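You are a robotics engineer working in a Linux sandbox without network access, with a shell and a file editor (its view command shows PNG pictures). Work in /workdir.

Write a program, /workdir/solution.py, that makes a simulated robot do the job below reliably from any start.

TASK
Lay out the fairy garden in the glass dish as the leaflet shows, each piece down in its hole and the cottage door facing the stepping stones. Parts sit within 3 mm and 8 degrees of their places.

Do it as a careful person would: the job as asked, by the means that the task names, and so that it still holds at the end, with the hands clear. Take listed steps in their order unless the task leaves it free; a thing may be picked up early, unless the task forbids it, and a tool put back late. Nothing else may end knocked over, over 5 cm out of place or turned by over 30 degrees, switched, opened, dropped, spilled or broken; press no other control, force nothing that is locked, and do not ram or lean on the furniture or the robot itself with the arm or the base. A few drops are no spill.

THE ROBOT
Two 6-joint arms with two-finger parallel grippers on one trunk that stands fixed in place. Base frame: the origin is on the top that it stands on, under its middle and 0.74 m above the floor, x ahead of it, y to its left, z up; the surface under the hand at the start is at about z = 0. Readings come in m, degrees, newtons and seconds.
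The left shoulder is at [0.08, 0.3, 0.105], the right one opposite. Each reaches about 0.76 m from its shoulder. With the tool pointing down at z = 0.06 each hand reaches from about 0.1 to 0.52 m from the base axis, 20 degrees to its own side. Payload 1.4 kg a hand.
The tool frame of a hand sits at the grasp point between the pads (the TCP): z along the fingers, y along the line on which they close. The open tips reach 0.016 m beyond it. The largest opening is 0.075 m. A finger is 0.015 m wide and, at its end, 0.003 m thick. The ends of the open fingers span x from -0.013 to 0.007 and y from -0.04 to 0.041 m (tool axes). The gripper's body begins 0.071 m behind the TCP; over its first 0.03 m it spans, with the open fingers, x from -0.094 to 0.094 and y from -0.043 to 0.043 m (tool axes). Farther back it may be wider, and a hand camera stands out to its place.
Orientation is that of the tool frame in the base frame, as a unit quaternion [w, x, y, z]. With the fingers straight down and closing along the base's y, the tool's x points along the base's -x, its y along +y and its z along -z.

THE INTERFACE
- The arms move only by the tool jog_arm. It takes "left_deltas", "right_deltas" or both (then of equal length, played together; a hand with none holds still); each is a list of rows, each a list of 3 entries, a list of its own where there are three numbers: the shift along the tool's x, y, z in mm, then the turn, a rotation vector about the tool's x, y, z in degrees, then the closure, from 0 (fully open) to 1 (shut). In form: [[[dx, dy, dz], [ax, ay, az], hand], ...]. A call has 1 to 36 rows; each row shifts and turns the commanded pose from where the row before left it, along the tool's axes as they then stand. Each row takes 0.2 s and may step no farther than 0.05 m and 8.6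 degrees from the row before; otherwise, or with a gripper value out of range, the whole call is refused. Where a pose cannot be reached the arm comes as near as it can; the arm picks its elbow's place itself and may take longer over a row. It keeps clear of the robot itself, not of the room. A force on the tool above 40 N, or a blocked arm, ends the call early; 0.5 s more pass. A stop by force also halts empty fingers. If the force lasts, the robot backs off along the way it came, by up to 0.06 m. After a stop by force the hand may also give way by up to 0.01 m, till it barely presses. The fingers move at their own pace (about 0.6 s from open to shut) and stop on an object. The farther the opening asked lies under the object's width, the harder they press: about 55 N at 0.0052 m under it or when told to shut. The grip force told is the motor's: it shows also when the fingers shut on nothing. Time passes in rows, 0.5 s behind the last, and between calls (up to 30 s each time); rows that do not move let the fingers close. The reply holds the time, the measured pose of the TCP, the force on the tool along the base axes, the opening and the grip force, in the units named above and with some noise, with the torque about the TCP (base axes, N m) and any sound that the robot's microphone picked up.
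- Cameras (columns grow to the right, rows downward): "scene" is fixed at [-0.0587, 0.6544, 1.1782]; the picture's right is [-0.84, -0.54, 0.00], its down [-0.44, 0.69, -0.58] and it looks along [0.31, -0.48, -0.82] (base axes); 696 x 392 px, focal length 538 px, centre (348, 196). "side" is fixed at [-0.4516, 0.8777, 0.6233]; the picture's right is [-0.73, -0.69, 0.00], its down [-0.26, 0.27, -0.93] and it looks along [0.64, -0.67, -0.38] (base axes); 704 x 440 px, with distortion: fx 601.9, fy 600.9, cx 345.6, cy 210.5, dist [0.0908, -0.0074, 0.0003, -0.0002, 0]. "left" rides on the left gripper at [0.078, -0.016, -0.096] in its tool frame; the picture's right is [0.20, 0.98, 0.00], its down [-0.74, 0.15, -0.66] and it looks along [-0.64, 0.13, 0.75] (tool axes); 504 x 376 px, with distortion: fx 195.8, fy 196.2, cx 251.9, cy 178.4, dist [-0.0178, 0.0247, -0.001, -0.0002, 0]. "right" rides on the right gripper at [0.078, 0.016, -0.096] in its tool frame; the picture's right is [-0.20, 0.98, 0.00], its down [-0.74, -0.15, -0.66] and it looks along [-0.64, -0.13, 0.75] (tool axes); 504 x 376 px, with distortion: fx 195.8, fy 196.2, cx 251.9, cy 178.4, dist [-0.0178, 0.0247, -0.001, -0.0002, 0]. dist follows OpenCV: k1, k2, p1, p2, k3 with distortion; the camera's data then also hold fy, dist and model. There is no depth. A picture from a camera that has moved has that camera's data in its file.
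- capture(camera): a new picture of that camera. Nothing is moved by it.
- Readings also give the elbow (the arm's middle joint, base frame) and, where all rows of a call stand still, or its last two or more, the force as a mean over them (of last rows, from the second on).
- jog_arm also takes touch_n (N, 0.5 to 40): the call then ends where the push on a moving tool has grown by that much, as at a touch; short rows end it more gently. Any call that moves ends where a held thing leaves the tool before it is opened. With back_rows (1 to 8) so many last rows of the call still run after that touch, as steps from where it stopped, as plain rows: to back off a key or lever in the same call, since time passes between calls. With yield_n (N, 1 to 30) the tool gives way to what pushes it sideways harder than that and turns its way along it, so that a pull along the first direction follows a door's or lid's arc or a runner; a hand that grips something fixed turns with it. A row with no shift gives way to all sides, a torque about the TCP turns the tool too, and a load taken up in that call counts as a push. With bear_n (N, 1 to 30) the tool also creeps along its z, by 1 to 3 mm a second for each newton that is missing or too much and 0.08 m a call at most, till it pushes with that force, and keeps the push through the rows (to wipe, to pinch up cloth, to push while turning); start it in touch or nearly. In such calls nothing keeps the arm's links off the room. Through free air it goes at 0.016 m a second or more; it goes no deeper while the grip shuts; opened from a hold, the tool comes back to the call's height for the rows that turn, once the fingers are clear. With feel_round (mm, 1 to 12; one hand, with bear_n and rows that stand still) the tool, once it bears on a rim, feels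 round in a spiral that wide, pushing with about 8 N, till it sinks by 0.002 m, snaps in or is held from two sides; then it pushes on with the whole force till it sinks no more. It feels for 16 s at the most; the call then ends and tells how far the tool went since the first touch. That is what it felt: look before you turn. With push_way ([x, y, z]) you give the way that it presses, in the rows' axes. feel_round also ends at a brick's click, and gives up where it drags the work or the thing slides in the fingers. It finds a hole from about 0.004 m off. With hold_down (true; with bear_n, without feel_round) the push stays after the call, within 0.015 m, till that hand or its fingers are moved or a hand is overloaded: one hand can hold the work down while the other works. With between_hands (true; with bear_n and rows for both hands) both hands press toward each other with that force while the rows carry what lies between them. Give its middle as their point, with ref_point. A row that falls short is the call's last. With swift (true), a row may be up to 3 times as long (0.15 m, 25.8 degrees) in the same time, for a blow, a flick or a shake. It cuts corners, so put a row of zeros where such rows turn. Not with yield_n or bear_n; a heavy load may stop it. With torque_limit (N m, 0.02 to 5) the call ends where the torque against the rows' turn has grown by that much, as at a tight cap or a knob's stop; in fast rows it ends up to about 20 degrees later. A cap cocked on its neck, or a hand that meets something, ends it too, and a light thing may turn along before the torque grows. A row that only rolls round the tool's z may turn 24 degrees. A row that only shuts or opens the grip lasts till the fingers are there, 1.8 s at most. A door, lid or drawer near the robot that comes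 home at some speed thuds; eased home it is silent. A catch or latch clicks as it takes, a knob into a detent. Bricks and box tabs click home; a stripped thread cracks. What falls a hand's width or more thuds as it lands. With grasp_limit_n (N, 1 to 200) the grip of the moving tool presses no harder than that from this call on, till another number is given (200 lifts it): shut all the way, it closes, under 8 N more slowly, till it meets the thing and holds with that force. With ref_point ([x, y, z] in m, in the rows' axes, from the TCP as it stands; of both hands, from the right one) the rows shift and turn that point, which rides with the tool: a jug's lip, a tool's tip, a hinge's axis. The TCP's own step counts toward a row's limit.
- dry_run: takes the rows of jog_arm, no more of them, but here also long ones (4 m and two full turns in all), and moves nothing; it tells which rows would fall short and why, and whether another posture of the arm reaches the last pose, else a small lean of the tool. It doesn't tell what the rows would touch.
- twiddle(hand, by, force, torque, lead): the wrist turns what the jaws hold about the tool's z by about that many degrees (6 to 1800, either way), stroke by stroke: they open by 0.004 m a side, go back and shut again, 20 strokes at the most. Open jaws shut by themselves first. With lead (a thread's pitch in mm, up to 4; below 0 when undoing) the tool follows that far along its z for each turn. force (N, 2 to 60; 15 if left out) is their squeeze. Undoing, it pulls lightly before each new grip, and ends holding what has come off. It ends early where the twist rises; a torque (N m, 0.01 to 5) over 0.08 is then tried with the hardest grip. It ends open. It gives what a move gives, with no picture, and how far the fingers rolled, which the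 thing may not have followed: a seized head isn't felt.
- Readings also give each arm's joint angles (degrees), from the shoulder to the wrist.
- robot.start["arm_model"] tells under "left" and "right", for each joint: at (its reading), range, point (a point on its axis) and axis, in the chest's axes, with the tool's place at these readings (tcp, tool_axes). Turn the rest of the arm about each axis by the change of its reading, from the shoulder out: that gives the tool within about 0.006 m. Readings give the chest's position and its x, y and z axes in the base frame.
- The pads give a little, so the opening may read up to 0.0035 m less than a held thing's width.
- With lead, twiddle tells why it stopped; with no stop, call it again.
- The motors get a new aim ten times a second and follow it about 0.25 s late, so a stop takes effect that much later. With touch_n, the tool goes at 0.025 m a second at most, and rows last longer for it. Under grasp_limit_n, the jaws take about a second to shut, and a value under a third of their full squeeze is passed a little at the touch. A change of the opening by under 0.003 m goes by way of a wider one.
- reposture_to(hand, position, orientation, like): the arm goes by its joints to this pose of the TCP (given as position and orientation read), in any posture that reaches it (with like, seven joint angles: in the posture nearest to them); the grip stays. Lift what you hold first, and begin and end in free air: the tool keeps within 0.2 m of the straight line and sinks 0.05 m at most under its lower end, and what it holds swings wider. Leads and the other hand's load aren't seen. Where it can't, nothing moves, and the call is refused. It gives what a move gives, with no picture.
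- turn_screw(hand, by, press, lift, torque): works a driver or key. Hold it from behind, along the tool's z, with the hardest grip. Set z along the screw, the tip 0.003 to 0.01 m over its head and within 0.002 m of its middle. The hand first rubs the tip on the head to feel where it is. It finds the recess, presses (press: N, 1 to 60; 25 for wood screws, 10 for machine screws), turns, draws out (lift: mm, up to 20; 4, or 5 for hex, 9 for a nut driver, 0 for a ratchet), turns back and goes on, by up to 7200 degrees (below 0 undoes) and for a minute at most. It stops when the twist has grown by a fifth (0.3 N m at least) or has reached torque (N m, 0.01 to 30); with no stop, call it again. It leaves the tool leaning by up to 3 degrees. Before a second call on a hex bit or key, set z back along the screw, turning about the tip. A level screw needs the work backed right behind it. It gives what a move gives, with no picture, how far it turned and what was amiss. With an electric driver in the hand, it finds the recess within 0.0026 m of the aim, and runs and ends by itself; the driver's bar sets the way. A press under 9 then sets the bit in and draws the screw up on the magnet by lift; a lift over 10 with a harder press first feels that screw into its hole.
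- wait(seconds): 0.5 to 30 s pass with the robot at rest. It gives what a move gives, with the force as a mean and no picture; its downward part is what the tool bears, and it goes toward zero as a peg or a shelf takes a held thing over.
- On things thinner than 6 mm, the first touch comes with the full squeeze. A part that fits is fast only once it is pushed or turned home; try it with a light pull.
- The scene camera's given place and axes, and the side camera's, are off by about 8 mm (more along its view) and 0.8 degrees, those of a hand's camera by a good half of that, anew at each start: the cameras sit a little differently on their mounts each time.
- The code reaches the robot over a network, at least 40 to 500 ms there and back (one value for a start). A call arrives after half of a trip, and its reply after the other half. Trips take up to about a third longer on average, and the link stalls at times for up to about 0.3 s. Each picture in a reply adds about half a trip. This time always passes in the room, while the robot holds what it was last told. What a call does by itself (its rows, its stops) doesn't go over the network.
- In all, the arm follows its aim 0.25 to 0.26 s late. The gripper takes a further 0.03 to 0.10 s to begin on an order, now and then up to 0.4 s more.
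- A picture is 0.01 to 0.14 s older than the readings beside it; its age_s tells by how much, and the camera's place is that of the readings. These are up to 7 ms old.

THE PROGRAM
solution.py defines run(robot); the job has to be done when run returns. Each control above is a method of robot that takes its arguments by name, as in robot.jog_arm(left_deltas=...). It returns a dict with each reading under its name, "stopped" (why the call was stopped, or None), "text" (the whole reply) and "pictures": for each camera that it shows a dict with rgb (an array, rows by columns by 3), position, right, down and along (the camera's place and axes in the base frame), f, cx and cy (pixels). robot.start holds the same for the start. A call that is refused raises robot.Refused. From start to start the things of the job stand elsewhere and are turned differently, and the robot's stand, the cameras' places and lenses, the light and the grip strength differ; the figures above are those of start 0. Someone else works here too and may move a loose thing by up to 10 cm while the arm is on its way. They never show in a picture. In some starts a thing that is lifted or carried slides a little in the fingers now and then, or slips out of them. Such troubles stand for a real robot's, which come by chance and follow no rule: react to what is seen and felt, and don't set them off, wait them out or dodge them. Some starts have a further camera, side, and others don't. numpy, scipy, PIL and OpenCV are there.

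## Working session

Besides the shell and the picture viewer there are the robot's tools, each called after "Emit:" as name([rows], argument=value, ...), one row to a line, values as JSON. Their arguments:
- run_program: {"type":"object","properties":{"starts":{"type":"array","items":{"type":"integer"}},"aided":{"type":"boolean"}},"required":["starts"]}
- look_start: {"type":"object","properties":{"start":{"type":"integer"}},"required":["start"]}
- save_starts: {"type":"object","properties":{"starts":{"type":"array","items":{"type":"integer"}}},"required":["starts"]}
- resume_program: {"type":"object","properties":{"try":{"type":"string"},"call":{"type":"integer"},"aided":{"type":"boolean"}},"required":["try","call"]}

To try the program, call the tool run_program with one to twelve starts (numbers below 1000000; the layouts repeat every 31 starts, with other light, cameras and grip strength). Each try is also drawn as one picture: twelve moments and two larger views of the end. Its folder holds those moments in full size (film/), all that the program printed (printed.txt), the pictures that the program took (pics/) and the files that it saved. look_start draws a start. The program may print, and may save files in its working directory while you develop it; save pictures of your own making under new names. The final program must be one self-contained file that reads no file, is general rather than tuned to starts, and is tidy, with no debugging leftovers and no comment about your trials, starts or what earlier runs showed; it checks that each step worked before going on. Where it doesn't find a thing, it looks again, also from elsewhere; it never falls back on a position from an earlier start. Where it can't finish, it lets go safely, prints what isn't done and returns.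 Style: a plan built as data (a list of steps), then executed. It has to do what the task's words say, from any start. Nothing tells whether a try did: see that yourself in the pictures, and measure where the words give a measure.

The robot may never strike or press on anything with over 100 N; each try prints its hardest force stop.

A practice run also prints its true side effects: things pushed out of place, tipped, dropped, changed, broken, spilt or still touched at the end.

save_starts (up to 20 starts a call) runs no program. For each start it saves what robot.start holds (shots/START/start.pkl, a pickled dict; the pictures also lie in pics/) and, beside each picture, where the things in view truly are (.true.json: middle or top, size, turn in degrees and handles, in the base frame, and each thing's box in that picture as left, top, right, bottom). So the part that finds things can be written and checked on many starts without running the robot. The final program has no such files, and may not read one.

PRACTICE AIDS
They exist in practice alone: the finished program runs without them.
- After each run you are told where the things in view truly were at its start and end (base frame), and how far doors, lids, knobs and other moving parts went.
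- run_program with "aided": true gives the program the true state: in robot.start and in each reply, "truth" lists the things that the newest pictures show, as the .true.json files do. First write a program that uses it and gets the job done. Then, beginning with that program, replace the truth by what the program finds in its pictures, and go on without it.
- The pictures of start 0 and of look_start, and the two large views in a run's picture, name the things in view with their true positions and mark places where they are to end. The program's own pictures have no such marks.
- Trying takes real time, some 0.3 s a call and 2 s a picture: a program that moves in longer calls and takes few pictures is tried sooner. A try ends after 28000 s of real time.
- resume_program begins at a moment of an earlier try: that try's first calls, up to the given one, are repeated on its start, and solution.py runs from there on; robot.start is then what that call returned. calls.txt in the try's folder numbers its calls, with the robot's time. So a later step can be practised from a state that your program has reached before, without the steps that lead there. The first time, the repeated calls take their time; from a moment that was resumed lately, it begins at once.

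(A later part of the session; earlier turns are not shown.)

```bash
cd /workdir; cat src/p7*.py src/p9*.py; cat dev/ed.py; cat dev/build.py
```

```text
# -------------------------------------------------------------------------------- routes

PAD = np.array([-1, 0, 10]) * MM  # the point of the tool that pinches
TIPS = np.array([(6, 0, 17), (-7.5, 0, 17)]) * MM
REGRASP_COST = 7.0
# Ways to get at a piece in a tight spot, the plain one first: coming along the fingers and not from above; pinching
# with an edge of the pads; standing to one side, so that the nearer finger slides the piece out as it closes.
KNACKS = tuple(itertools.product((0, 1), (0, -1, 1), (0, -1, 1)))
Grasp = namedtuple("Grasp", "cost pose approach opening hold")
Route = namedtuple("Route", "cost hand grasp width goal", defaults=(None,) * 4)
NO_ROUTE = Route(np.inf)


def alike(kind, pose):
    """All poses in which a piece looks the same as in this one."""
    if kind.yaws:
        return pose @ turn(Z, np.array(kind.yaws) * DEG)
    return pose @ turn(Z, np.arctan2(pose[Z, Y], pose[Z, X]) + np.arange(0, 360, 12) * DEG)


def open_for(width):
    return min(width + 17 * MM, WIDE_OPEN)


def between_pads(local, hold):
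    """A piece's pose in the hand once the pads have squared and centred it, if it was meant to be held as in `hold`."""
    normal, pad = unit(hold[:3, Y] * (1, 1, 0)), apply(hold, PAD[None])
    pinched = apply(local, pad - pad @ normal * normal)[0]
    squared = nudged(np.eye(4), np.r_[np.cross(local[:3, :3] @ normal, (0, 1, 0)), 0, 0, 0])
    return shift(pinched * (1, 0, 1)) @ squared @ shift(-pinched) @ local


def pose_costs(hand, poses, terrain, opening, lift):
    """How awkward each tool pose is, where the hand must also get away by that lift; infinite if it can't be."""
    flat, lifted = poses.reshape(-1, 4, 4), (shift(lift) @ poses).reshape(-1, 4, 4)
    costs = np.full(len(flat), np.inf)
    keep = np.flatnonzero((flat[:, Z, Z] < -0.4) & (abs(flat[:, Z, Y]) < 0.3))
    joints, above = hand.tool.joints_for(flat[keep]), hand.tool.joints_for(lifted[keep])
    slack = np.minimum(joint_room(joints), joint_room(above)) / DEG
    elbow = np.minimum(joints[:, 2], above[:, 2]) / DEG
    usable = slack > 2
    keep, joints, slack, elbow = keep[usable], joints[usable], slack[usable], elbow[usable]
    room = hand.room(joints, terrain, opening, laden=False).clip(0, 5)
    leeway = np.minimum(hand.clearance(joints, opening), hand.clearance(above[usable], opening)) / MM
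    tilt = np.arccos(-flat[keep, Z, Z].clip(-1, 1)) / DEG
    costs[keep] = (np.array([np.inf, 15, 5, 2, 0.6, 0])[room] + (tilt / 20) ** 2 + 0.1 * joints[:, 5] ** 2
                   + np.interp(slack, (2, 4, 10), (5, 0.9, 0)) + np.interp(elbow, (26, 40, 68), (2, 0.5, 0))
                   + np.interp(leeway, (-8, 0, 6, 14), (14, 6, 1.5, 0), left=np.inf))
    for pose in hand.shunned if len(keep) else ():
        rise = flat[keep, Z, 3] - pose[Z, 3]
        for angle, cost in ((30, 6), (8, 14)):
            costs[keep] += cost * near(raised(pose, rise), flat[keep], 12 * MM + 0.7 * abs(rise), angle * DEG)
    return costs.reshape(poses.shape[:-2])


def grasps(hand, kind, pose, grip, terrain, knacks):
    """The best way for a hand to take a piece that has this pose, for each way of holding it by that grip."""
    stands = alike(kind, pose)
    if pose[Z, Z] < np.cos(12 * DEG) and not kind.yaws:
        stands = stands[np.argsort(abs(stands[:, Z, Y]))[:6]]
    under = terrain.heights(apply(pose, kind.shape.centre[None]) + ring(9 * MM, 0, count=8))[:, 0]
    floor = max(apply(pose, kind.shape.corners)[:, Z].min(), under.min())
    pitches, width = np.arange(grip.pitches[0], grip.pitches[1] + 1, 5) * DEG, grip.width * MM
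    slides = pose[Z, 3] + pose[Z, Z] * grip.height * MM < 20 * MM
    for flip, (axial, edge, side) in itertools.product((0, 180) if len(kind.yaws) == 1 else (0,), knacks):
        pinches = PAD + np.outer(4.5 * edge + 2.8 * abs(edge) * np.sin(2 * pitches), (MM, 0, 0))
        holds = shift(grip.height * MM * UP) @ turn(Z, (grip.angle + flip) * DEG) @ turn(Y, np.pi + pitches) @ shift(-pinches)
        aside = np.array([0, side * slides * (WIDE_OPEN - open_for(width)) / 2, 0])
        opening = open_for(width + 2 * length(aside))
        poses = stands[:, None] @ holds @ shift(aside)
        poses = raised(poses, np.maximum(floor + 1.2 * MM - apply(poses, TIPS)[..., Z].min(-1), 0))
        lines = np.where(axial, poses[..., :3, Z] / np.minimum(poses[..., Z, Z, None], -0.4), UP)
        costs = grip.cost + 3 * (axial + abs(edge) + abs(side)) + pose_costs(hand, poses, terrain, opening, 30 * MM * lines)
        for k, ranking in enumerate(costs.T.argsort()[:, :2]):
            for best in ranking[np.isfinite(costs[ranking, k])]:
                hold = inverse(stands[best]) @ poses[best, k] @ shift(-aside)
                yield Grasp(costs[best, k], poses[best, k], lines[best, k], opening, hold)


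def releases(hand, kind, holds, width, goal, terrain):
    """For each hold, the tool poses that leave the piece at its goal, and their costs."""
    place = goal_pose(goal)
    poses = alike(kind, place)[:, None] @ holds
    rim = apply(place, kind.shape.corners)[:, Z].min() + goal.depth
    short = np.maximum(rim + 2 * MM - apply(poses, TIPS)[..., Z].min(-1), 0)
    costs = pose_costs(hand, raised(poses, short), terrain, width + 10 * MM, (goal.depth + 12 * MM) * UP)
    excess = (short - max(goal.depth - 2 * MM, 4 * MM)) / MM
    return poses, 1.5 * costs + 0.2 * short / MM + np.interp(excess, (-1, 0, 1.3), (0, 1, 40), right=np.inf)


def direct_routes(hands, kind, pose, goals, terrain, knacks=KNACKS[:1]):
    """The cheapest way to take a piece from this pose to each goal in one grasp."""
    best = [NO_ROUTE] * len(goals)
    for grip, hand in itertools.product(kind.grips, hands):
        promising = any(route.cost > grip.cost for route in best)
        found = list(grasps(hand, kind, pose, grip, terrain, knacks)) if promising else []
        admitted = lru_cache(lambda i: hand.admits(found[i].pose, found[i].approach, found[i].opening))
        for k, goal in enumerate(goals if found else ()):
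            holds = np.array([grasp.hold for grasp in found])
            costs = [grasp.cost for grasp in found] + releases(hand, kind, holds, grip.width * MM, goal, terrain)[1].min(0)
            for i in costs.argsort()[:60]:
                if costs[i] < best[k].cost and admitted(i):
                    best[k] = Route(costs[i], hand, found[i], grip.width * MM, goal)
    return best


def free_places(piece, terrain, rest):
    """Free places on the table where a piece can rest that way between two grasps."""
    rest = shift(-piece.centre_at(rest) * (1, 1, 0) - apply(rest, piece.shape.corners)[:, Z].min() * UP) @ rest
    spots = grid(np.arange(0.12, 0.45, 0.02), np.arange(-0.45, terrain.table_end, 0.02), [0])
    around = np.vstack([ring(piece.shape.radius * part, 3 * MM, count=10) for part in (0.4, 1)])
    spots = spots[terrain.room(spots[:, None] + around, np.zeros(len(around), int)) >= 4]
    chosen = []
    for wanted in ((0.22, 0, 0), (0.32, 0, 0), (0.14, 0, 0), (0.25, 0.1, 0), (0.25, -0.1, 0), (0.2, 0.16, 0),
                   (0.2, -0.16, 0), (0.32, 0.3, 0), (0.32, -0.3, 0), (0.22, 0.5, 0), (0.4, 0.5, 0), piece.centre):
        if len(spots):
            chosen.append(spots[length(spots - wanted).argmin()])
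            spots = spots[length(spots - chosen[-1]) > 0.04]
    sweep = 360 if rest[Z, Z] < 0.9 else 360 / len(piece.kind.yaws) if piece.kind.yaws else 1
    return [Goal(None, None, shift(spot) @ turn(Z, yaw * DEG) @ rest, 0.0) for spot in chosen for yaw in np.arange(0, sweep, 45)]


def plan_route(hands, piece, goal, terrain, stopovers):
    """The first leg of the best way to a goal: straight there, or to a stopover for a new grasp.

    A fallen piece that can't be stood up from where it lies is first laid where it can.
    One that sits in a hole or slot is only ever lifted straight up.
    """
    def by_way_of(places, onward, best):
        firsts = direct_routes(hands, piece.kind, piece.pose, places, terrain, knacks)
        for first in sorted(firsts, key=lambda route: route.cost):
            if first.cost + REGRASP_COST < best.cost:
                cost = first.cost + REGRASP_COST + onward(goal_pose(first.goal))
                best = first._replace(cost=cost) if cost < best.cost else best
        return best

    def to_goal(pose):
        direct, = direct_routes(hands, piece.kind, pose, [goal], terrain)
        return min(direct.cost, 40 + 100 * length(origin(pose) - (0.25, 0, 0)))

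    def to_stand(pose):
        stands = [Goal(None, None, shift(piece.centre_at(pose) * (1, 1, 0)) @ turn(Z, yaw * DEG), 0.0)
                  for yaw in (range(0, 360, 45) if piece.kind.yaws else [0])]
        direct, *others = direct_routes(hands, piece.kind, pose, [goal, *stands], terrain)
        return min(direct.cost, *(REGRASP_COST + other.cost for other in others))

    for knacks in (KNACKS[:1], KNACKS[:9] if piece.parent else KNACKS):
        route, = direct_routes(hands, piece.kind, piece.pose, [goal], terrain, knacks)
        if route.cost > REGRASP_COST + 1:
            route = by_way_of(stopovers(piece), to_goal, route)
        if route.hand is None and piece.tilt > 12 * DEG:
            route = by_way_of(free_places(piece, terrain, piece.pose), to_stand, route)
        if route.cost < 18:
            break
    return route
# ----------------------------------------------------------------------------------- plan

Step = namedtuple("Step", "piece seat")
PLAN = [
    Step("pond", "pond"),
    Step("stone", "door stone"),
    Step("stone", "gate stone"),
    Step("cottage", "cottage"),
    Step("roof", "cottage top"),
    Step("chimney", "roof peg"),
    Step("yellow toadstool", "right toadstool"),
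    Step("red toadstool", "left toadstool"),
    Step("red toadstool", "front toadstool"),
    Step("fern", "left fern"),
    Step("fern", "right fern"),
    Step("moss", "moss"),
    Step("fence", "left fence"),
    Step("fence", "right fence"),
]


def run(robot):
    gardener = Gardener(robot, PLAN)
    persist(gardener.survey)
    work(gardener)  # DEV
def work(gardener):  # DEV
    for _ in range(3):
        for step in gardener.steps():
            gardener.place(step)
        persist(gardener.inspect)
        if all(map(gardener.done, PLAN)):
            break
    persist(gardener.withdraw)
    for step in PLAN:
        if not gardener.done(step):
            print(f"Not done: the {step.piece} is not in its place ({step.seat}).")
def sub(f,a,b,n=1):
    f=find(f);s=open(f).read();assert a in s,(f,a);assert n==0 or s.count(a)==1,('many',a);open(f,'w').write(s.replace(a,b))
def between(f,a,b,new):
    f=find(f);s=open(f).read();i=s.index(a);j=s.index(b,i+1) if b else len(s);open(f,'w').write(s[:i]+new+s[j:])
def find(f):
    import glob
    return f if '/' in f else glob.glob(f'/workdir/src/{f}_*.py')[0]
import glob,sys
s='\n\n'.join(open(f).read() for f in sorted(glob.glob('/workdir/src/p*.py')))
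dev=s+'\n\n'+open('/workdir/dev/devtail.py').read()
open('/workdir/tmp/built.py','w').write(dev)
if 'only' not in sys.argv: open('/workdir/solution.py','w').write(''.join(l for l in s.splitlines(True) if '# DEV' not in l) if 'final' in sys.argv else dev)
```

```bash
cd /workdir; cat src/p6*.py
```

```text
# ----------------------------------------------------------------------------- obstacles

# What the robot keeps the left hand out of. Drums (x, y, radius, bottom, top): over the arms' plates, and the
# mast's foot. Capsules (ends, radius): the mast, and the parked right arm's base, upper arm and forearm.
ROBOT_DRUMS = np.array([*((60, y, 46, 31, 59) for y in (369, 231, -231, -369)), (0, 0, 54, 0, 49), (0, 0, 38, 0, 90)]) * MM
ROBOT_CAPSULES = [(np.array(start) * MM, np.array(end) * MM, radius * MM) for start, end, radius in (
    ((21, 0, 50), (-128, 0, 450), 23), ((60, -300, 0), (78, -308, 105), 50),
    ((78, -308, 105), (21, -282, 361), 50), ((0, -272, 420), (222, -376, 481), 50))]
MAST = ROBOT_CAPSULES[0]


def capsule_gap(points, start, end, radius):
    """How far each point stays outside a capsule."""
    axis, offset = end - start, points - start
    part = np.clip((offset * axis).sum(-1) / (axis * axis).sum(-1), 0, 1)
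    return length(offset - part[..., None] * axis) - radius


def drum_gap(points, x, y, radius, bottom, top):
    """About how far each point stays outside an upright drum."""
    return np.maximum(length(points[..., :2] - (x, y)) - radius, np.maximum(bottom - points[..., Z], points[..., Z] - top))


class Terrain:
    """The height of whatever stands on the table, widened by a series of margins.

    Other people's things count as tall all over or, for `tight` spots, only away from their edges.
    """

    CELL = 2 * MM
    MARGINS = (0, 1, 2, 4, 7, 10, 14)  # in cells
    CLUTTER_HEIGHTS = np.float32([0, 0.04, 0.128])
    WALL = 0.68

    def __init__(self, world, without=(), tight=False):
        self.table_end = max(world.table_end, world.dish.centre[Y])
        clutter = np.kron(world.clutter, np.ones((2, 2), np.uint8))
        heights = self.CLUTTER_HEIGHTS[clutter + cv2.erode(clutter, None, iterations=7 * tight)]
        x, y = np.indices(heights.shape) * self.CELL + TABLE[0, 0, :2, None, None]
        heights[np.hypot(x - 0.06, abs(y) - 0.3) < 0.045] = 0.1
        heights[np.hypot(x, y) < 0.05] = 0.09
        heights[x > self.WALL] = 1
        for thing in world.things:
            for solid in thing.shape.solids if thing.ever_seen and not thing.held and thing not in without else ():
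                self.stamp(heights, solid, thing.pose, x, y)
        for solid in GLASS_RIM if world.dish.ever_seen else ():
            self.stamp(heights, solid, world.dish.pose, x, y)
        kernels = [cv2.getStructuringElement(form, (3, 3)) for form in (cv2.MORPH_RECT, cv2.MORPH_CROSS)]
        maps = [heights]
        for margin in range(1, self.MARGINS[-1] + 1):
            heights = cv2.dilate(heights, kernels[margin % 2])
            maps += [heights] * (margin in self.MARGINS)
        self.maps = np.stack(maps, -1)

    def stamp(self, heights, solid, pose, x, y):
        cells = cell_of(apply(pose, solid.corners), self.CELL)
        area = tuple(slice(max(low, 0), max(high + 1, 0)) for low, high in zip(cells.min(0), cells.max(0)))
        a, b, c, d = (solid.planes @ inverse(pose)).T
        c = np.where(abs(c) < 1e-6, 1e-6, c)
        limits = (0.5 * MM - a * x[area][..., None] - b * y[area][..., None] - d) / c
        top, bottom = limits[..., c > 0].min(-1), limits[..., c < 0].max(-1)
        heights[area] = np.where(top > bottom, np.maximum(heights[area], top), heights[area])

    def heights(self, points):
        """The height under each point, for each margin."""
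        cells = np.clip(cell_of(points, self.CELL), 0, np.array(self.maps.shape[:2]) - 1)
        return self.maps[cells[..., 0], cells[..., 1]]

    def room(self, points, bulk):
        """How many margins a cloud of points clears; bulky points (1, 2) need wider ones."""
        headroom = np.array([0.5, 3, 6])[bulk, None] * MM + 0.4 * self.CELL * np.outer(bulk, self.MARGINS)
        free = self.heights(points) < points[..., Z, None] - headroom
        free &= capsule_gap(points, *MAST)[..., None] > self.CELL * np.array(self.MARGINS)
        return (free.sum(-1) - bulk).min(-1)


@lru_cache
def gripper_cloud(side, opening):
    """Points on the outside of a gripper and its camera, and the bulk of each."""
    levels = np.r_[16:-12:-4, -13:-68:-9]
    front, _, inner, outer = (np.interp(-levels, -FINGER[:, 0], column) for column in FINGER.T[1:])
    back = np.interp(levels, (-49, 16), (-93, -7.5))
    fingers = np.vstack([np.c_[x, sign * (y + opening / 2), levels] for sign in (1, -1)
                         for x in (front + 1, (front + back) / 2, back) for y in (inner, outer)])
    half = max(50, opening / 2 + 26)
    body = grid(np.linspace(-94, 6, 5), np.linspace(-half, half, 6), [-68, -110])
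    wrist = np.vstack([ring(36, z, x=-44, count=8) for z in (-140, -190)])
    camera = grid([35, 62, 94], np.array([-6, 16, 39]) * (-1 if side == "left" else 1), [-82, -112])
    points = np.vstack([fingers, body, wrist, camera])
    return points * MM, np.digitize(-points[:, Z], (12, 60))


# ---------------------------------------------------------------------------------- hands

class Setback(Exception):
    """A part of a step did not work; the step may be tried again."""


CAMERA_MOUNT = np.array([[0.20220, -0.73864, -0.64306, 0.0781], [0.97934, 0.15251, 0.13277, -0.016],
                         [0.0, -0.65662, 0.75422, -0.0967], [0, 0, 0, 1]])
WIDE_OPEN = 75 * MM
WRIST_MOTOR = apply(turn(Y, -90 * DEG), np.vstack([ring(30, along, count=8) for along in (45, 75, 104)])) * MM


def camera_pose(data):
    pose = shift(data["position"])
    pose[:3, :3] = Rotation.from_matrix(np.array([data["right"], data["down"], data["along"]]).T).as_matrix()
    return pose


class Hand:
    """One arm. It tracks the pose it was last told (`aim`) and closes the loop on its readings."""

    ROW_SHIFT, ROW_TURN, ROWS = 40 * MM, 8 * DEG, 36
    # Friction stops a joint short of its aim: by about LEAD, when it comes in from the side of RUN_UP.
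    RUN_UP = np.array([1.2, -1.8, -2, 2.4, 2.6, 1.2]) * DEG
    LEAD = np.array([-0.3, 0.42, 0.45, -0.58, -0.53, -0.33]) * DEG

    def __init__(self, robot, world, side):
        self.robot, self.world, self.side = robot, world, side
        self.mirror = 1 if side == "left" else -1
        self.mount = np.diag([1, self.mirror, 1, 1]) @ CAMERA_MOUNT @ np.diag([self.mirror, 1, 1, 1])
        self.tool = Tool(world.belief, side)
        self.camera = Frame(world.belief, self.tool, self.mount, spread(0.3, 0.3, 3.7, 4.3))
        self.load, self.grip, self.lead = None, 0.0, self.LEAD
        self.approach = UP  # the line of its short moves, per unit of height
        self.trail = []  # the last waypoints by which it came
        self.shunned = []  # poses at which something went wrong
        self.read(robot.start)
        self.aim, self.opening = self.joints, self.width
        self.astray = False  # whether the robot may have cut rows short, so that `aim` is not what it follows

    @property
    def pose(self):
        self.tool.assume(self.joints)
        return self.tool.pose

    def read(self, reply):
        pose = shift(np.array(reply[self.side + "_position"]) - SHOULDER[self.side])
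        pose[:3, :3] = Rotation.from_quat(np.roll(reply[self.side + "_orientation"], -1)).as_matrix()
        self.joints = joint_angles(pose)
        self.width = reply[self.side + "_gripper_width"]
        self.force = np.array(reply[self.side + "_contact_force"])  # DEV
        self.tool.assume(self.joints)

    def look(self):
        data = self.robot.capture(camera=self.side)["pictures"][self.side]
        self.joints = joint_angles(shift(-SHOULDER[self.side]) @ camera_pose(data) @ inverse(self.mount))
        return Picture(data, self.camera, self.joints, fingers_shape(round(self.width / MM)))

    def see_fingers(self, picture):
        """Learn from the fingers' outline how the camera sits on the hand."""
        picture.refresh()
        jacobian, doubt = self.world.belief.relation(self.tool, self.camera)
        fit = picture.match(picture.fingers, self.tool.pose, doubt)
        if fit and fit.score > 0.45:
            self.world.belief.correct(jacobian, *tempered(fit, picture, picture.fingers))

    # --- commands

    def path(self, waypoints):
        """The joints at the aim and after each of the rows that lead through the waypoints."""
        path = [self.aim]
        for goal in np.clip(waypoints, JOINT_LOW + 0.3 * DEG, JOINT_HIGH - 0.3 * DEG):
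            for count in itertools.count(1):
                joints = np.linspace(path[-1], goal, count + 1)
                poses = link_poses(joints)[-1]
                if near(poses[:-1], poses[1:], self.ROW_SHIFT, self.ROW_TURN).all():
                    break
            path += list(joints[1:])

    def rows(self, path, opening):
        poses = link_poses(path)[-1]
        closure = float(np.clip(1 - opening / WIDE_OPEN, 0, 1))
        return {self.side + "_deltas": [[(step[3:] / MM).tolist(), (step[:3] / DEG).tolist(), closure]
                                        for step in change(np.eye(4), inverse(poses[:-1]) @ poses[1:])]}

    def drive(self, *waypoints):
        path = self.path(waypoints)
        for first in range(0, len(path) - 1, self.ROWS):
            batch = path[first:first + self.ROWS + 1]
            try:
                reply = self.robot.jog_arm(**self.rows(batch, self.opening))
            except self.robot.Refused as refusal:
                raise Setback(f"a move of the {self.side} arm was refused: {refusal}") from refusal
            self.read(reply)
            self.aim = batch[-1]
            self.astray |= self.clearance(batch[1:], self.width).min() < 25 * MM
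            load = self.load
            if load and self.width < max(0.3 * self.grip, 1.5 * MM):
                self.lose_load()
            if reply["stopped"] or "out of reach" in reply["text"] or abs(self.aim - self.joints).max() > 8 * DEG:
                log("STOPPED", reply["stopped"], [l for l in reply["text"].splitlines() if "reach" in l], (self.aim - self.joints) / DEG, self.width / MM, origin(self.pose) / MM, self.force)  # DEV
                self.aim, self.astray = self.joints, True
                self.regain()
                if self.load is load:
                    raise self.balk(self.tool.pose_at(path[-1]), f"stopped short ({reply['stopped'] or 'out of reach'})")
            if self.load is not load:
                raise Setback(f"the {load.name} slipped out of the fingers")

    def balk(self, pose, trouble):
        """A setback at a pose, which later plans will avoid."""
        self.shunned.append(pose)
        return Setback(f"the {self.side} hand {trouble}")

    def lose_load(self):
        """Note that the held piece has fallen, to somewhere under the hand."""
        below = origin(self.pose) * (1, 1, 0)
        self.load.put(shift(below + UP * self.world.support(below[None], self.load)), np.zeros(6))
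        self.load.known = False
        self.load = None

    def regain(self):
        """If the aim may be astray, make the pose that the arm has the pose that it is told."""
        if not self.astray:
            return
        pose = shift(SHOULDER[self.side]) @ link_poses(self.joints)[-1]
        orientation = np.roll(Rotation.from_matrix(pose[:3, :3]).as_quat(), 1)
        try:
            reply = self.robot.reposture_to(hand=self.side, position=origin(pose).tolist(), orientation=orientation.tolist())
        except self.robot.Refused:
            log("regain refused")  # DEV
            return
        self.aim, self.astray = self.joints, False
        self.read(reply)
        log("   regained", (self.aim - self.joints) / DEG)  # DEV

    def jaws(self, opening):
        if abs(min(opening, WIDE_OPEN) - self.opening) > 0.5 * MM:
            self.opening = min(opening, WIDE_OPEN)
            self.drive(self.aim)

    # --- long moves

    def clearance(self, joints, opening):
        """About how far the hand is, at these joints, from where the robot stops it to keep clear of itself."""
        links = [shift(SHOULDER[self.side]) @ link for link in link_poses(joints)]
        as_left = (1, self.mirror, 1)
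        cloud = gripper_cloud(self.side, round(opening / MM))[0]
        points = apply(links[-1], cloud) * as_left
        shoulder, elbow, wrist = (origin(link)[:, None] * as_left for link in links[1:4])
        forearm = elbow + (wrist - elbow) * np.linspace(0, 1, 9)[:, None]
        own = [(SHOULDER["left"] * (1, 1, 0), shoulder, 0.05), (shoulder, elbow, 0.042)]
        return np.min([capsule_gap(points, *capsule).min(1) for capsule in own + ROBOT_CAPSULES]
                      + [capsule_gap(forearm, *capsule).min(1) - 0.05 for capsule in ROBOT_CAPSULES]
                      + [drum_gap(points, *drum).min(1) for drum in ROBOT_DRUMS]
                      + [capsule_gap(apply(self.tool.pose_at(joints), cloud), *MAST).min(1)], 0)

    def room(self, joints, terrain, opening=None, laden=True):
        """How many of the terrain's margins the hand clears at these joints; 0 or less if it can't be there."""
        opening = self.width if opening is None else opening
        points, bulk = gripper_cloud(self.side, round(opening / MM))
        if self.load and laden:
            corners = apply(self.load.local, self.load.shape.edges.point[::4])
            points, bulk = np.vstack([points, corners]), np.r_[bulk, np.ones(len(corners), int)]
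        room = np.zeros(len(joints), int)
        possible = joint_room(joints) > 2 * DEG
        if possible.any():
            joints = joints[possible]
            poses = self.tool.pose_at(joints)
            wrists = poses @ shift(-WRIST_TO_TOOL) @ turn(Z, -joints[:, 5]) @ turn(X, -joints[:, 4])
            room[possible] = np.minimum(terrain.room(apply(poses, points), bulk),
                                        terrain.room(apply(wrists, WRIST_MOTOR), np.full(len(WRIST_MOTOR), 2)))
        return room

    def stance(self, swing, radius, height, tilt, roll=0, lean=0):
        """Joints for a pose given round the shoulder, in degrees and metres; outwards is positive."""
        pose = (turn(Z, self.mirror * swing * DEG) @ shift((radius, 0, height - SHOULDER[self.side][Z]))
                @ turn(Y, -tilt * DEG) @ turn(X, lean * DEG) @ turn(Z, self.mirror * roll * DEG) @ turn(Y, np.pi))
        return joint_angles(pose)

    def vantage(self, point, bearing, distance, terrain):
        """Joints from which the camera sees a point past the fingers, from about that side, and their cost."""
        veer, slant, farther, roll = grid((0, -25, 25, -50, 50, -90, 90, -135, 135, 180), (50, 38, 26, 12),
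                                          (0, 0.03, 0.06, 0.1, 0.15), np.arange(0, 360, 30)).T
        poses = (shift(point) @ turn(Z, bearing + veer * DEG) @ turn(Y, slant * DEG) @ shift(np.outer(distance + farther, UP))
                 @ turn(Z, roll * DEG) @ turn(Y, 197 * DEG) @ shift(-origin(self.mount)))
        joints = self.tool.joints_for(poses)
        costs = ((veer / 35) ** 2 + ((slant - 38) / 14) ** 2 + farther / 0.03 - 4 * (-1 - poses[:, Z, Z])
                 + 0.3 * abs(joints - self.joints).max(1))
        usable = np.flatnonzero((joint_room(joints) > 5 * DEG) & (joints[:, 2] > 40 * DEG) & (poses[:, Z, 3] > 0.11))
        usable = usable[np.argsort(costs[usable])[:300]]
        usable = usable[(self.room(joints[usable], terrain) >= 5) & (self.clearance(joints[usable], self.width) > 14 * MM)]
        usable = usable[self.room(self.tool.joints_for(raised(poses[usable], -15 * MM)), terrain) >= 4]
        return (costs[usable[0]], joints[usable[0]]) if len(usable) else (np.inf, None)

    def aloft(self, joints, height, radius=None):
        """Joints above a pose, with the hand tipped outwards no more than that height needs."""
        pose = self.tool.pose_at(joints)
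        out = (origin(pose) - SHOULDER[self.side]) * (1, 1, 0)
        move = max(height - pose[Z, 3], 0) * UP + (unit(out) * radius - out if radius else 0)
        tips = np.outer(np.arange(0, 70, 4) * DEG, np.cross(unit(out), UP))
        options = self.tool.joints_for(nudged(pose, np.c_[tips, np.tile(move, (len(tips), 1))]))
        options[:, 5] = np.clip(options[:, 5], JOINT_LOW[5] + 4 * DEG, JOINT_HIGH[5] - 4 * DEG)
        return options[np.argmax(joint_room(options) > 3 * DEG)]

    def travel(self, goal, terrain, opening=None):
        """Go to these joints by the lowest way that keeps well clear of everything, and set the jaws on the way."""
        self.regain()
        self.approach = UP
        way = self.way_to(goal, terrain, max(opening or 0, self.width))
        if not way and self.trail:
            trail, self.trail = self.trail, []
            self.drive(*np.repeat(trail[::-1], 2, 0))
            way = self.way_to(goal, terrain, max(opening or 0, self.width))
        if not way:
            raise self.balk(self.tool.pose_at(goal), "finds no free way")
        self.trail = (self.trail + way)[-2 if len(way) > 1 else -4:]
        if opening and len(way) > 1 and self.pose[Z, 3] < 0.11:
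            self.drive(way.pop(0))
        self.opening = opening or self.opening
        self.drive(*np.repeat(way, 2, 0))

    def way_to(self, goal, terrain, opening):
        start, end = origin(self.pose), origin(self.tool.pose_at(goal))
        ways = [[goal]] if min(start[Z], end[Z]) > 0.115 or length((end - start)[:2]) < 0.03 else []
        ways += [[self.aloft(self.joints, height, radius), self.aloft(goal, height, radius), goal]
                 for radius in (None, 0.3) for height in (0.105, 0.13, 0.155, 0.18, 0.21, 0.25)]
        rated = []
        for way in ways:
            joints = np.vstack([np.linspace(a, b, 2 + int(abs(b - a).max() / (2 * DEG)))
                                for a, b in itertools.pairwise([self.joints, *way])])
            places = origin(link_poses(joints)[-1])
            away = np.minimum(length(places - places[0]), length(places - places[-1]))
            sagging = self.tool.joints_for(raised(self.tool.pose_at(joints), -np.minimum(0.3 * away, 14 * MM)))
            sagging = np.clip(sagging, JOINT_LOW + 2.1 * DEG, JOINT_HIGH - 2.1 * DEG)
            leeway = 3 + self.clearance(joints, opening) // (5 * MM)
            lack = np.minimum(2 + away // 0.03, 5) - np.minimum(self.room(sagging, terrain, opening), leeway)
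            rated.append((lack[away > 5 * MM].max(initial=0), len(rated), way))
            if rated[-1][0] <= 0 and self.can_follow(way, opening):
                return way
        for lack, _, way in sorted(rated):
            if 0 < lack < 4 and self.can_follow(way, opening):
                log("tight way", lack, _)  # DEV
                return way
        return None

    def can_follow(self, way, opening):
        """Whether the robot would let the hand go this way."""
        path = self.path(way)
        if len(path) > self.ROWS:
            path = np.vstack([path[np.linspace(0, len(path) - 9, self.ROWS - 8).astype(int)], path[-8:]])
        verdict = self.robot.dry_run(**self.rows(path, opening))["text"]
        if "fall short" in verdict: log("DRY", len(path) - 1, verdict[:160])  # DEV
        return f"{self.side} hand would fall short" not in verdict

    def admits(self, pose, line, opening):
        """Whether the robot lets the hand come to a pose along a line, with a little to spare all round."""
        poses = np.vstack([raised(pose, np.array([40, 20, 0]) * MM, unit(line)), shift(ring(MM, 0, count=4)) @ pose])
        joints = self.tool.joints_for(poses) + self.LEAD
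        return (self.clearance(joints, opening).min() > 10 * MM
                or self.can_follow([self.aloft(self.aim, 0.18), self.aloft(joints[0], 0.18), *joints], opening))

    # --- short moves

    def swoops(self, pose, point):
        """Ways that bring a point of the hand down on a pose, the best first.

        With all joints in motion, each stops at its usual lead. Close to the robot or at the end
        of its reach the hand comes in straighter and, if need be, leans a little about that point.
        """
        for lean, swing in itertools.product((0, 1.2, 2.5, 5), (1, 0.33, 0)):
            leans = np.c_[ring(lean * DEG, 0, count=12), np.zeros((12, 3))]
            options = self.tool.joints_for(nudged(pose @ shift(point), leans) @ shift(-point)) + self.lead
            joints = options[np.minimum(self.clearance(options, self.width), 0.2 * joint_room(options)).argmax()]
            places = apply(link_poses(joints + 1e-4 * np.eye(7, 6))[-1], point[None])[:, 0]
            slopes = (places[:6] - places[6]).T / 1e-4
            run_up = swing * self.RUN_UP
            run_up += np.linalg.pinv(slopes) @ (18 * MM * unit(self.approach) - slopes @ run_up)
            if joint_room(joints) > 0.3 * DEG:
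                if lean or swing < 1: log("   swoop", lean, swing)  # DEV
                yield joints + np.outer((1, 1, 0.66, 0.33, 0), run_up)

    def swoop(self, pose, point):
        self.regain()
        for way in self.swoops(pose, point):
            if self.clearance(way, self.width).min() > 30 * MM or self.can_follow(way, self.width):
                break
        else:
            raise self.balk(pose, "does not reach its place")
        self.drive(*way)
        unusual = self.aim - self.joints - self.LEAD
        self.astray |= abs(unusual).max() > 1.3 * DEG
        self.lead = (self.lead + self.LEAD + unusual.clip(-DEG, DEG)) / 2

    def hover(self, pose, point, tolerance):
        """Swoop until a point of the hand is plumb with its place at that pose."""
        for attempt in range(7):
            self.swoop(pose, point)
            miss = (apply(pose, point[None]) - apply(self.pose, point[None]))[0]
            if length(miss[:2]) < tolerance * (1 + 0.1 * attempt):
                break
        log("   hover", attempt, miss / MM, change(self.pose, pose)[:3] / DEG)  # DEV
        if length(miss[:2]) > 5 * MM:
            raise self.balk(pose, "does not get to its place")

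    def rise(self, height):
        """Aim higher by that much along the line of approach, or lower if it is negative."""
        steps = np.linspace(0, height, 2 + int(abs(height) / (8 * MM)))
        joints = self.tool.joints_for(raised(self.tool.pose_at(self.aim), steps, self.approach))
        self.drive(*(self.aim + joints[1:] - joints[0]))

    def sink(self, level, push):
        """Go down to that level, or until the aim is `push` lower than the hand gets; returns that lag."""
        lag = 0.0
        for _ in range(15):
            start = self.pose[Z, 3]
            if start < level + 0.8 * MM or lag > push - 0.5 * MM:
                break
            step = np.clip(0.8 * (start - level), 1.5 * MM, push + 2 * MM - lag)
            self.rise(-step)
            lag = max(lag + step - start + self.pose[Z, 3], 0)
        return lag

    def relax(self):
        """Stop pushing, without moving."""
        self.drive(self.joints + np.clip(self.aim - self.joints, -0.3 * DEG, 0.3 * DEG))
```

```bash
cd /workdir; cat src/p5*.py
```

```text
# ----------------------------------------------------------------------------- the world

CELL = 4 * MM
TABLE = np.stack(np.meshgrid(np.arange(-0.08, 0.72, CELL), np.arange(-0.8, 1.02, CELL), [0], indexing="ij"), -1)[:, :, 0]
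IN_REACH = (TABLE[..., X] > -0.03) & (length(abs(TABLE[..., :2]) - SHOULDER["left"][:2]) < 0.72)
# Scores of a fit: under MISSING a thing is not there, from FOUND on it is, and from SURE on beyond doubt.
MISSING, FOUND, SURE = 0.12, 0.25, 0.42
IN_SLOT = spread(0.5, 1.2, 0.8, 0.2)
Verdict = namedtuple("Verdict", "score evidence pose")
# Where a piece is to go: its pose within `base` (None is the table), and how deep it sinks in there.
# Only the places where pieces are to stay have a name.
Goal = namedtuple("Goal", "name base local depth")


def goal_pose(goal):
    return goal.base.pose @ goal.local if goal.base else goal.local


class Thing(Frame):
    """A thing on the table. It is `known` while its place is, and has a `seat` once it is set into its hole."""

    def __init__(self, belief, name):
        super().__init__(belief, None, np.eye(4), np.zeros(6))
        self.name, self.kind, self.shape = name, KINDS[name], KINDS[name].shape
        self.scale = Scale(belief, 0.35 * MM * self.shape.rough / self.shape.radius)
        self.known, self.ever_seen, self.seat = False, False, None
        self.false_leads, self.vain_searches = [], 0

    @property
    def centre(self):
        return self.centre_at(self.pose)

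    def centre_at(self, pose):
        return apply(pose, self.shape.centre[None])[0]

    @property
    def tilt(self):
        return np.arccos(np.clip(self.pose[Z, Z], -1, 1))

    @property
    def held(self):
        return isinstance(self.parent, Tool)

    @property
    def home(self):
        """Whether it stands straight and all the way down in its seat."""
        if not (self.known and self.seat):
            return False
        miss = change(self.seat.local, self.local) / min(self.shape.rough, 1.5)
        return (length(miss[:2]) < 6 * DEG and (abs(miss[Z]) < 7 * DEG or not self.kind.yaws)
                and length(miss[3:5]) < 4 * MM and miss[5] < min(0.5 * self.seat.depth, 5 * MM))

    @property
    def freedom(self):
        """How far it may have shifted between two looks, in its parent's axes."""
        spin, lean = bool(self.kind.yaws), 8 / self.shape.rough
        if self.held:
            return np.array([0.4 * lean * DEG, lean * DEG, 3 * DEG * spin, 3 * MM, 0.3 * MM, 4 * MM])
        if self.seat:
            return spread(lean, 3 * spin, 1.5, 3)
        if self.parent:
            return spread(0, 0, 3, 0)
        if self.tilt > 2 * DEG or self.pose[Z, 3] > 0.03:
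            return spread(8, 8, 5, 1.5)
        return spread(0, spin * 0.2 / self.shape.radius, 5, 0)

    def gap(self, points):
        """About how far each point lies outside the thing."""
        local = apply(inverse(self.pose), points)
        return np.min([(local @ solid.planes[:, :3].T + solid.planes[:, 3]).max(1) for solid in self.shape.solids], 0)

    def slack(self, pose):
        """How far a resting pose that was guessed from a mosaic may be off."""
        across = 4 + 40 * self.shape.radius
        if pose[Z, 3] > 0.04:
            return spread(8, 10, across, 4)
        if pose[Z, Z] < 0.99:
            return spread(8, 10, across, 1)
        return spread(0.05, 7 if self.kind.yaws else 0, across, 0.1)

    def misses_at(self, pose):
        """How often it was sought in vain at that pose."""
        return sum(length(self.centre_at(pose) - lead) < 0.015 for lead in self.false_leads)

    def call_in_question(self):
        self.known = False
        self.false_leads.append(self.centre)

    def put(self, pose, deviations, parent=None, seat=None):
        self.parent, self.local, self.seat = parent, pose, seat
        self.known = self.ever_seen = True
        if self.name in PLANTS:
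            self.shape = plant_shape(self.name, seat.depth / MM if seat else 0)
        self.loosen(deviations, keep=0)


class World:
    """All that the robot knows of the table, and how it learns more from pictures."""

    def __init__(self, names):
        self.belief = Belief()
        self.dish, self.holder = Thing(self.belief, "dish"), Thing(self.belief, "holder")
        self.leaflets = [Thing(self.belief, "leaflet") for _ in range(2)]
        self.pieces = [Thing(self.belief, name) for name in sorted(names, key=list(KINDS).index)]
        self.things = [self.dish, self.holder, *self.leaflets, *self.pieces]
        self.clutter = np.zeros(TABLE.shape[:2], bool)
        self.table_end = 0.34  # how far to the left the table is known to go

    def others(self, thing):
        return [other for other in self.things if other.known and other is not thing]

    def seat(self, name):
        if name in HOLES:
            x, y, depth = HOLES[name][:3]
            return Goal(name, self.dish, shift(np.array([x, y, SOIL - depth]) * MM), depth * MM)
        base, height, depth = MOUNTS[name]
        return Goal(name, next(piece for piece in self.pieces if piece.name == base), shift(height * MM * UP), depth * MM)

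    def free_slots(self, fence):
        """The slots, of the holder and of the dish, in which no other fence stands."""
        slots = [Goal(None, self.holder, slot, 9 * MM) for slot in HOLDER_SLOTS]
        slots += [self.seat(name)._replace(name=None) for name in HOLES if "fence" in name]
        return [slot for slot in slots if slot.base.known and not self.taken(fence, goal_pose(slot))]

    def riders(self, piece):
        """The pieces that sit on a piece, from the bottom up."""
        return [rider for other in self.pieces if other.parent is piece for rider in (other, *self.riders(other))]

    def blockers(self, picture, thing, pose):
        """The things that may hide a thing at that pose."""
        sight = thing.centre_at(pose) - picture.eye
        hiding = []
        for other in self.others(thing):
            offset = other.centre - picture.eye
            aside = offset - sight * np.clip(offset @ sight / (sight @ sight), 0, 1)
            if length(aside) < other.shape.radius + thing.shape.radius:
                hiding.append((other.shape, other.pose))
        return hiding

    def support(self, points, thing):
        """Height of the surface on which a piece would stand at these points."""
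        height = np.zeros(points.shape[:-1])
        for base in (self.holder, self.dish):
            if base.known and thing in self.pieces:
                size = base.shape.corners.max(0)
                height[(abs(apply(inverse(base.pose), points))[..., :2] < size[:2]).all(-1)] = size[Z]
        return height

    def observe(self, picture, thing, still=False, weight=1.0):
        """Look for a thing about where it is believed to be, and learn from it if it shows.

        Unless it is taken to be `still`, a shifted pose competes with the believed one.
        Returns the score of the fit, or None if the thing is out of sight.
        """
        picture.refresh()
        if thing is self.dish:
            thing.shape = dish_shape(frozenset(piece.seat.name for piece in self.pieces if piece.seat))
        jacobian, nearer = self.belief.relation(thing, picture.camera)[0], picture.eye - thing.centre
        jacobian[3:, thing.scale.slots] = nearer[:, None]
        expected, doubt = shift(thing.scale.excess * nearer) @ thing.pose, jacobian @ self.belief.covariance @ jacobian.T
        loose = jacobian[:, thing.slots] * thing.freedom
        wide = doubt + loose @ loose.T
        blockers = self.blockers(picture, thing, thing.pose)
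        fit = picture.match(thing.shape, expected, doubt, blockers)
        if fit is None or fit.shown < (0.06 if thing is self.dish else 0.25):
            return None
        if not still and fit.shown > 0.25:
            other = picture.match(thing.shape, expected, wide, blockers)
            fit = other if other and other.evidence > 1.12 * fit.evidence else fit
        if fit.score >= FOUND:
            # A held piece always shows the same side, so the error of its apparent size does not average out.
            information, pull = (weight * part for part in tempered(fit, picture, thing.shape, 1.2 if thing.held else 0.25))
            shifted = surprise(doubt, information, pull) > surprise(wide, information, pull) + 4
            if shifted and (weight < 1 or not still): log("    shifted", thing.name, surprise(doubt, information, pull) - surprise(wide, information, pull), weight, change(thing.pose, fit.pose) / spread(1, 1, 1, 1))  # DEV
            if shifted and not still:
                thing.loosen(thing.freedom)
            if not shifted or weight == 1:
                self.belief.correct(jacobian, information, pull)
                if thing.name == "cottage":
                    self.check_facing(picture, thing, blockers)
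        return fit.score

    def feel(self, piece, base, excess):
        """Learn from a touch that a held piece is that much lower than believed over its base."""
        information = np.diag([0, 0, 0, 0, 0, (0.8 * MM) ** -2])
        self.belief.correct(self.belief.relation(piece, base)[0], information, -excess * information[5])

    def review(self, picture, centre, skip):
        """Take the dish and the pieces round a point as landmarks; pieces that are plainly gone are no longer known."""
        if self.dish not in skip:
            self.observe(picture, self.dish, still=True, weight=0.7)
        for piece in self.pieces:
            if piece.known and piece not in skip and length(piece.centre - centre) < 0.13:
                score = self.observe(picture, piece, still=True, weight=0.3)
                if score is not None and score < MISSING and not piece.seat and self.share(picture, piece, piece.pose) > 0.9:
                    log("    gone", piece.name, score, versus(piece))  # DEV
                    piece.known = False

    @staticmethod
    def check_facing(picture, cottage, blockers):
        """Turn the cottage round in the belief, if a picture shows wall in place of its door or a door on its back."""
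        door = subset(cottage.shape.spots, cottage.shape.spots.paint == PAINT_INDEX["blue"])
        for angle in (0, np.pi):
            pose = cottage.pose @ turn(Z, angle)
            points = apply(pose, door.point)
            head_on = unit(picture.eye - points[0]) @ pose[:3, :3] @ door.face[0]
            if head_on * picture.scale(points[0]) > 280 and picture.sees(points, blockers).mean() > 0.7:
                blue, cream = (picture.sample(picture.paint(paint), picture.project(points)).mean()
                               for paint in ("blue", "cream"))
                if blue > 25 if angle else blue < 5 and cream > 40:
                    log("    flipped", blue, cream)  # DEV
                    cottage.local = cottage.local @ turn(Z, np.pi)
                return

    def share(self, picture, thing, pose):
        """How much of a thing at that pose is in a picture's sight."""
        points = apply(pose, thing.shape.spots.point[::3])
        return picture.sees(points, self.blockers(picture, thing, pose)).mean() if picture.sees(points).any() else 0.0

    def views(self, pictures, thing, pose):
        """The pictures that should show a thing at that pose, the best first."""
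        rated = []
        for picture in pictures:
            size = picture.scale(origin(pose))
            share = self.share(picture, thing, pose) if size * thing.shape.radius > 5 and size > 280 else 0
            rated += [(size * share ** 2, picture)] * int(share > 0.35)
        return [picture for _, picture in sorted(rated, key=lambda pair: -pair[0])]

    @staticmethod
    def mosaic(pictures, paint, heights):
        """A map of the table: how much of a paint the pictures show at these heights."""
        points = (TABLE + np.multiply.outer(heights, UP)).astype(np.float32)
        total, weights = 0.0, 0.02
        for picture in pictures:
            pixels = picture.project(points)
            weight = picture.sample(picture.clear, pixels) * np.minimum(picture.scale(points) / 600, 1) ** 3
            total = total + weight * picture.sample(picture.paint(paint), pixels) / 100
            weights = weights + weight
        return (total / weights).astype(np.float32)

    def guesses(self, pictures, thing, rest):
        """Where a mosaic suggests the thing, resting that way: a list of poses for each spot."""
        paint, height, size = thing.kind.mark
        rest = raised(rest, -apply(rest, thing.shape.corners)[:, Z].min())
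        mark = apply(rest, UP[None] * height * MM)[0]
        floor = self.support(TABLE, thing)
        mosaic = self.mosaic(pictures, paint, floor + mark[Z])
        for other in self.others(thing):
            if other.name == "leaflet" or other.kind.mark[0] == paint:
                cv2.fillConvexPoly(mosaic, cv2.convexHull(cell_of(apply(other.pose, other.shape.corners))[:, ::-1].copy()), 0)
        if np.isscalar(size):
            inner, outer = (cv2.GaussianBlur(mosaic, (0, 0), k * size * MM / CELL) for k in (0.55, 1.3))
            merit, facing = inner - outer, 0 * mosaic
            yaws = np.arange(0, 360, 20) if rest[Z, Z] < 0.99 else np.arange(0, 360 / len(thing.kind.yaws), 18) if thing.kind.yaws else [0]
        else:
            angles = np.arange(-90, 90, 5) if len(size) == 2 else np.arange(-20, 21, 4)
            merits = np.array([cv2.filter2D(mosaic, -1, stencil(size, angle), borderType=cv2.BORDER_CONSTANT) for angle in angles])
            merit, facing, yaws = merits.max(0), angles[merits.argmax(0)], [0, 180][:len(size)]
        merit = merit / (1 + 8 * self.astray(thing, TABLE))
        peaks = np.argwhere((merit == cv2.dilate(merit, np.ones((7, 7)))) & (merit > max(0.03, 0.3 * merit[IN_REACH].max())) & IN_REACH)
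        peaks = sorted(map(tuple, peaks), key=lambda peak: -merit[peak])[:10 if paint == "light" else 5]
        return [shift(TABLE[peak] + floor[peak] * UP) @ turn(Z, (facing[peak] + np.array(yaws)) * DEG)
                @ shift(mark * (-1, -1, 0)) @ rest for peak in peaks]

    def weigh(self, pictures, thing, poses):
        """The best of the poses at one spot, and how well the pictures agree on it."""
        views = self.views(pictures, thing, poses[0])[:4]
        if not views:
            return Verdict(0.0, 0.0, poses[0])
        blockers = [self.blockers(view, thing, poses[0]) for view in views]
        doubts = [self.belief.relation(view.camera, self.dish if self.dish.known else None, origin(poses[0]))[1] for view in views]
        slack = np.diag(thing.slack(poses[0]) ** 2)

        def promise(pose):
            return sum(max([merit for merit, _ in view.scan(thing.shape, pose, doubt + slack, hiding)], default=0)
                       for view, doubt, hiding in list(zip(views, doubts, blockers))[:2])

        results = []
        for pose in sorted(poses, key=promise)[-3:] if len(poses) > 3 else poses:
            scores, left = [], slack
            for view, doubt, hiding in zip(views, doubts, blockers):
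                fit = view.match(thing.shape, pose, doubt + left, hiding)
                scores.append(fit[:2] if fit else (0.0, 0.0))
                if fit and fit.score > FOUND:
                    information, pull = tempered(fit, view, thing.shape)
                    gain = left @ np.linalg.inv(np.eye(6) + information @ (doubt + left))
                    pose, left = nudged(pose, gain @ pull), left - gain @ information @ left
            results.append(Verdict(*np.mean(sorted(scores)[-3:], 0) * (1 - 0.3 / len(views) ** 2), pose))
        return max(results, key=lambda verdict: verdict.evidence)

    def find(self, pictures, thing, least, fallen):
        """Search the pictures for a thing, wherever it may be."""
        rests = [turn(X, x * DEG) @ turn(Y, y * DEG) for x, y in ((0, 0), *(thing.kind.tips if fallen else ()))]
        found = [self.weigh(pictures, thing, poses) for rest in rests for poses in self.guesses(pictures, thing, rest)]
        found = [verdict._replace(score=verdict.score - self.suspicion(thing, verdict.pose)) for verdict in found]
        found = [verdict for verdict in found if verdict.score >= least
                 and not self.taken(thing, verdict.pose) and self.steady(thing, verdict.pose)]
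        log("find", thing.name, [(round(float(s), 2), round(float(e), 2), *(origin(p) * 1000).round().astype(int).tolist(), int(np.arccos(min(p[2, 2], 1)) / DEG)) for s, e, p in sorted(found, key=lambda r: -r[0])[:4]])  # DEV
        if not found:
            return

        # The spot is the likeliest one near where the thing was; a thing mostly stands upright.
        def likelihood(verdict):
            away = length(thing.centre_at(verdict.pose) - (thing if thing.ever_seen else self.dish).centre)
            return verdict.score - 0.2 * away - 0.05 * (verdict.pose[Z, Z] < 0.9)

        spot = thing.centre_at(max(found, key=likelihood).pose)
        there = [verdict for verdict in found if length(thing.centre_at(verdict.pose) - spot) < 0.03]
        pose = max(there, key=lambda verdict: verdict.evidence * (1.15 if verdict.pose[Z, Z] > 0.999 else 1)).pose
        thing.put(pose, thing.slack(pose))
        self.study(pictures, thing)

    def astray(self, thing, points):
        """How much farther from the dish these points are than a piece of its kit is likely to lie."""
        return np.maximum(length(points - self.dish.centre) - 0.52, 0) * (thing in self.pieces)

    def suspicion(self, thing, pose):
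        """What to take off the score of a find. Many pale things pass for a stone, above all for one on its side."""
        return (0.07 * thing.misses_at(pose) + 0.1 * (thing.name == "stone") * (1 + (pose[Z, Z] < 0.9))
                + self.astray(thing, origin(pose)))

    def taken(self, thing, pose):
        """Whether a piece at that pose would run into something else."""
        centre = thing.centre_at(pose)
        return thing in self.pieces and any(
            length(other.centre - centre) < 0.5 * (other.shape.radius + thing.shape.radius) if other in self.pieces
            else other.gap(centre[None])[0] < (5 * MM if other in self.leaflets else -6 * MM)
            for other in self.others(thing))

    def steady(self, thing, pose):
        """Whether a thing could rest like that, by itself or leaning on another."""
        corners = apply(pose, thing.shape.corners)
        feet = corners[corners[:, Z] < corners[:, Z].min() + 5 * MM, :2].astype(np.float32)
        centre = thing.centre_at(pose)[:2]
        return (cv2.pointPolygonTest(cv2.convexHull(feet / MM), tuple(centre / MM), True) > -1.5
                or any(other.gap(corners).min() < 5 * MM for other in self.others(thing)))

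    def study(self, pictures, thing):
        """Learn a thing's pose from pictures in which it stood still; returns the best score."""
        scores = [self.observe(picture, thing, still=True) for picture in self.views(pictures, thing, thing.pose)[:10]]
        return max(filter(None, scores), default=0)

    def find_fence(self, pictures, fence):
        for slot in self.free_slots(fence):
            if self.stands_at(pictures, fence, goal_pose(slot), 13 * MM):
                fence.put(slot.local, IN_SLOT, slot.base)
                self.study(pictures, fence)
                return

    def stands_at(self, pictures, thing, pose, tolerance):
        verdict = self.weigh(pictures, thing, [pose])
        log("    stands", thing.name, verdict.score, (origin(verdict.pose) - origin(pose)) / MM)  # DEV
        return verdict.score >= FOUND and length(origin(verdict.pose) - origin(pose)) < tolerance

    def take_stock(self, pictures, least):
        """Find all that is not known: where it was, else standing, else fallen over."""
        for fallen in (False, True):
            for thing in self.things:
                if thing.known or fallen and not thing.kind.tips:
                    continue
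                for picture in pictures:
                    picture.refresh()
                if thing.seat and self.stands_at(pictures, thing, thing.pose, 7 * MM):
                    thing.known = True
                    for picture in self.views(pictures, thing, thing.pose)[:3]:
                        self.observe(picture, thing)
                elif thing.name == "fence":
                    self.find_fence(pictures, thing)
                if not thing.known:
                    top_heavy = "toadstool" in thing.name
                    self.find(pictures, thing, least, fallen or top_heavy or thing.ever_seen)

    def map_clutter(self, pictures):
        """Note the wooden things that are no part of this job."""
        wood = self.mosaic(pictures, "wood", np.full(TABLE.shape[:2], 22 * MM))
        for thing in self.others(None):
            outline = cv2.convexHull(cell_of(apply(thing.pose, thing.shape.corners))[:, ::-1].copy())
            cv2.fillConvexPoly(wood, outline, 0)
            cv2.polylines(wood, [outline], True, 0, 5)
        solid = cv2.morphologyEx((cv2.GaussianBlur(wood, (0, 0), 2) > 0.35).astype(np.uint8), cv2.MORPH_CLOSE, np.ones((9, 9)))
        self.clutter = cv2.morphologyEx(solid, cv2.MORPH_OPEN, np.ones((7, 7))) > 0


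def cell_of(points, cell=CELL):
    return ((points[..., :2] - TABLE[0, 0, :2]) / cell).round().astype(np.int32)


@lru_cache(maxsize=None)
def stencil(size, angle):
    """A filter for a rectangle with these half sides, or for the foot of a sheet that wide."""
    reach = np.arange(-60, 61) * CELL
    x, y, _ = apply(turn(Z, -angle * DEG), grid(reach, reach, [0])).T.reshape(3, len(reach), -1) / MM
    if len(size) == 2:
        outside = np.maximum(abs(x) - size[0], abs(y) - size[1])
    else:
        outside = np.where(x < 60, np.maximum(-x, abs(y) - size[0]), np.inf)
    inner, border = outside < 0, (outside > 0) & (outside < 30)
    return (inner / inner.sum() - border / border.sum()).astype(np.float32)


def tempered(fit, picture, shape, blur=0.25):
    """A fit's information, less what the model's faults take from it, and a blur (px) of the apparent size."""
    centre = apply(fit.pose, shape.centre[None])[0]
    sight, scale = centre - picture.eye, picture.scale(centre)
    size = shape.radius * scale / shape.rough
    noise = block_diag(np.eye(3) * (0.4 / size) ** 2,
                       np.eye(3) * (0.2 * shape.rough / scale) ** 2 + np.outer(sight, sight) * (blur / size) ** 2)
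    shrink = np.linalg.inv(np.eye(6) + fit.information @ noise)
    return shrink @ fit.information, shrink @ fit.pull


def surprise(doubt, information, pull):
    """The negative log likelihood of a measurement under a prior, but for a constant."""
    widening = np.eye(6) + information @ doubt
    return 0.5 * (np.linalg.slogdet(widening)[1] - pull @ doubt @ np.linalg.solve(widening, pull))
```

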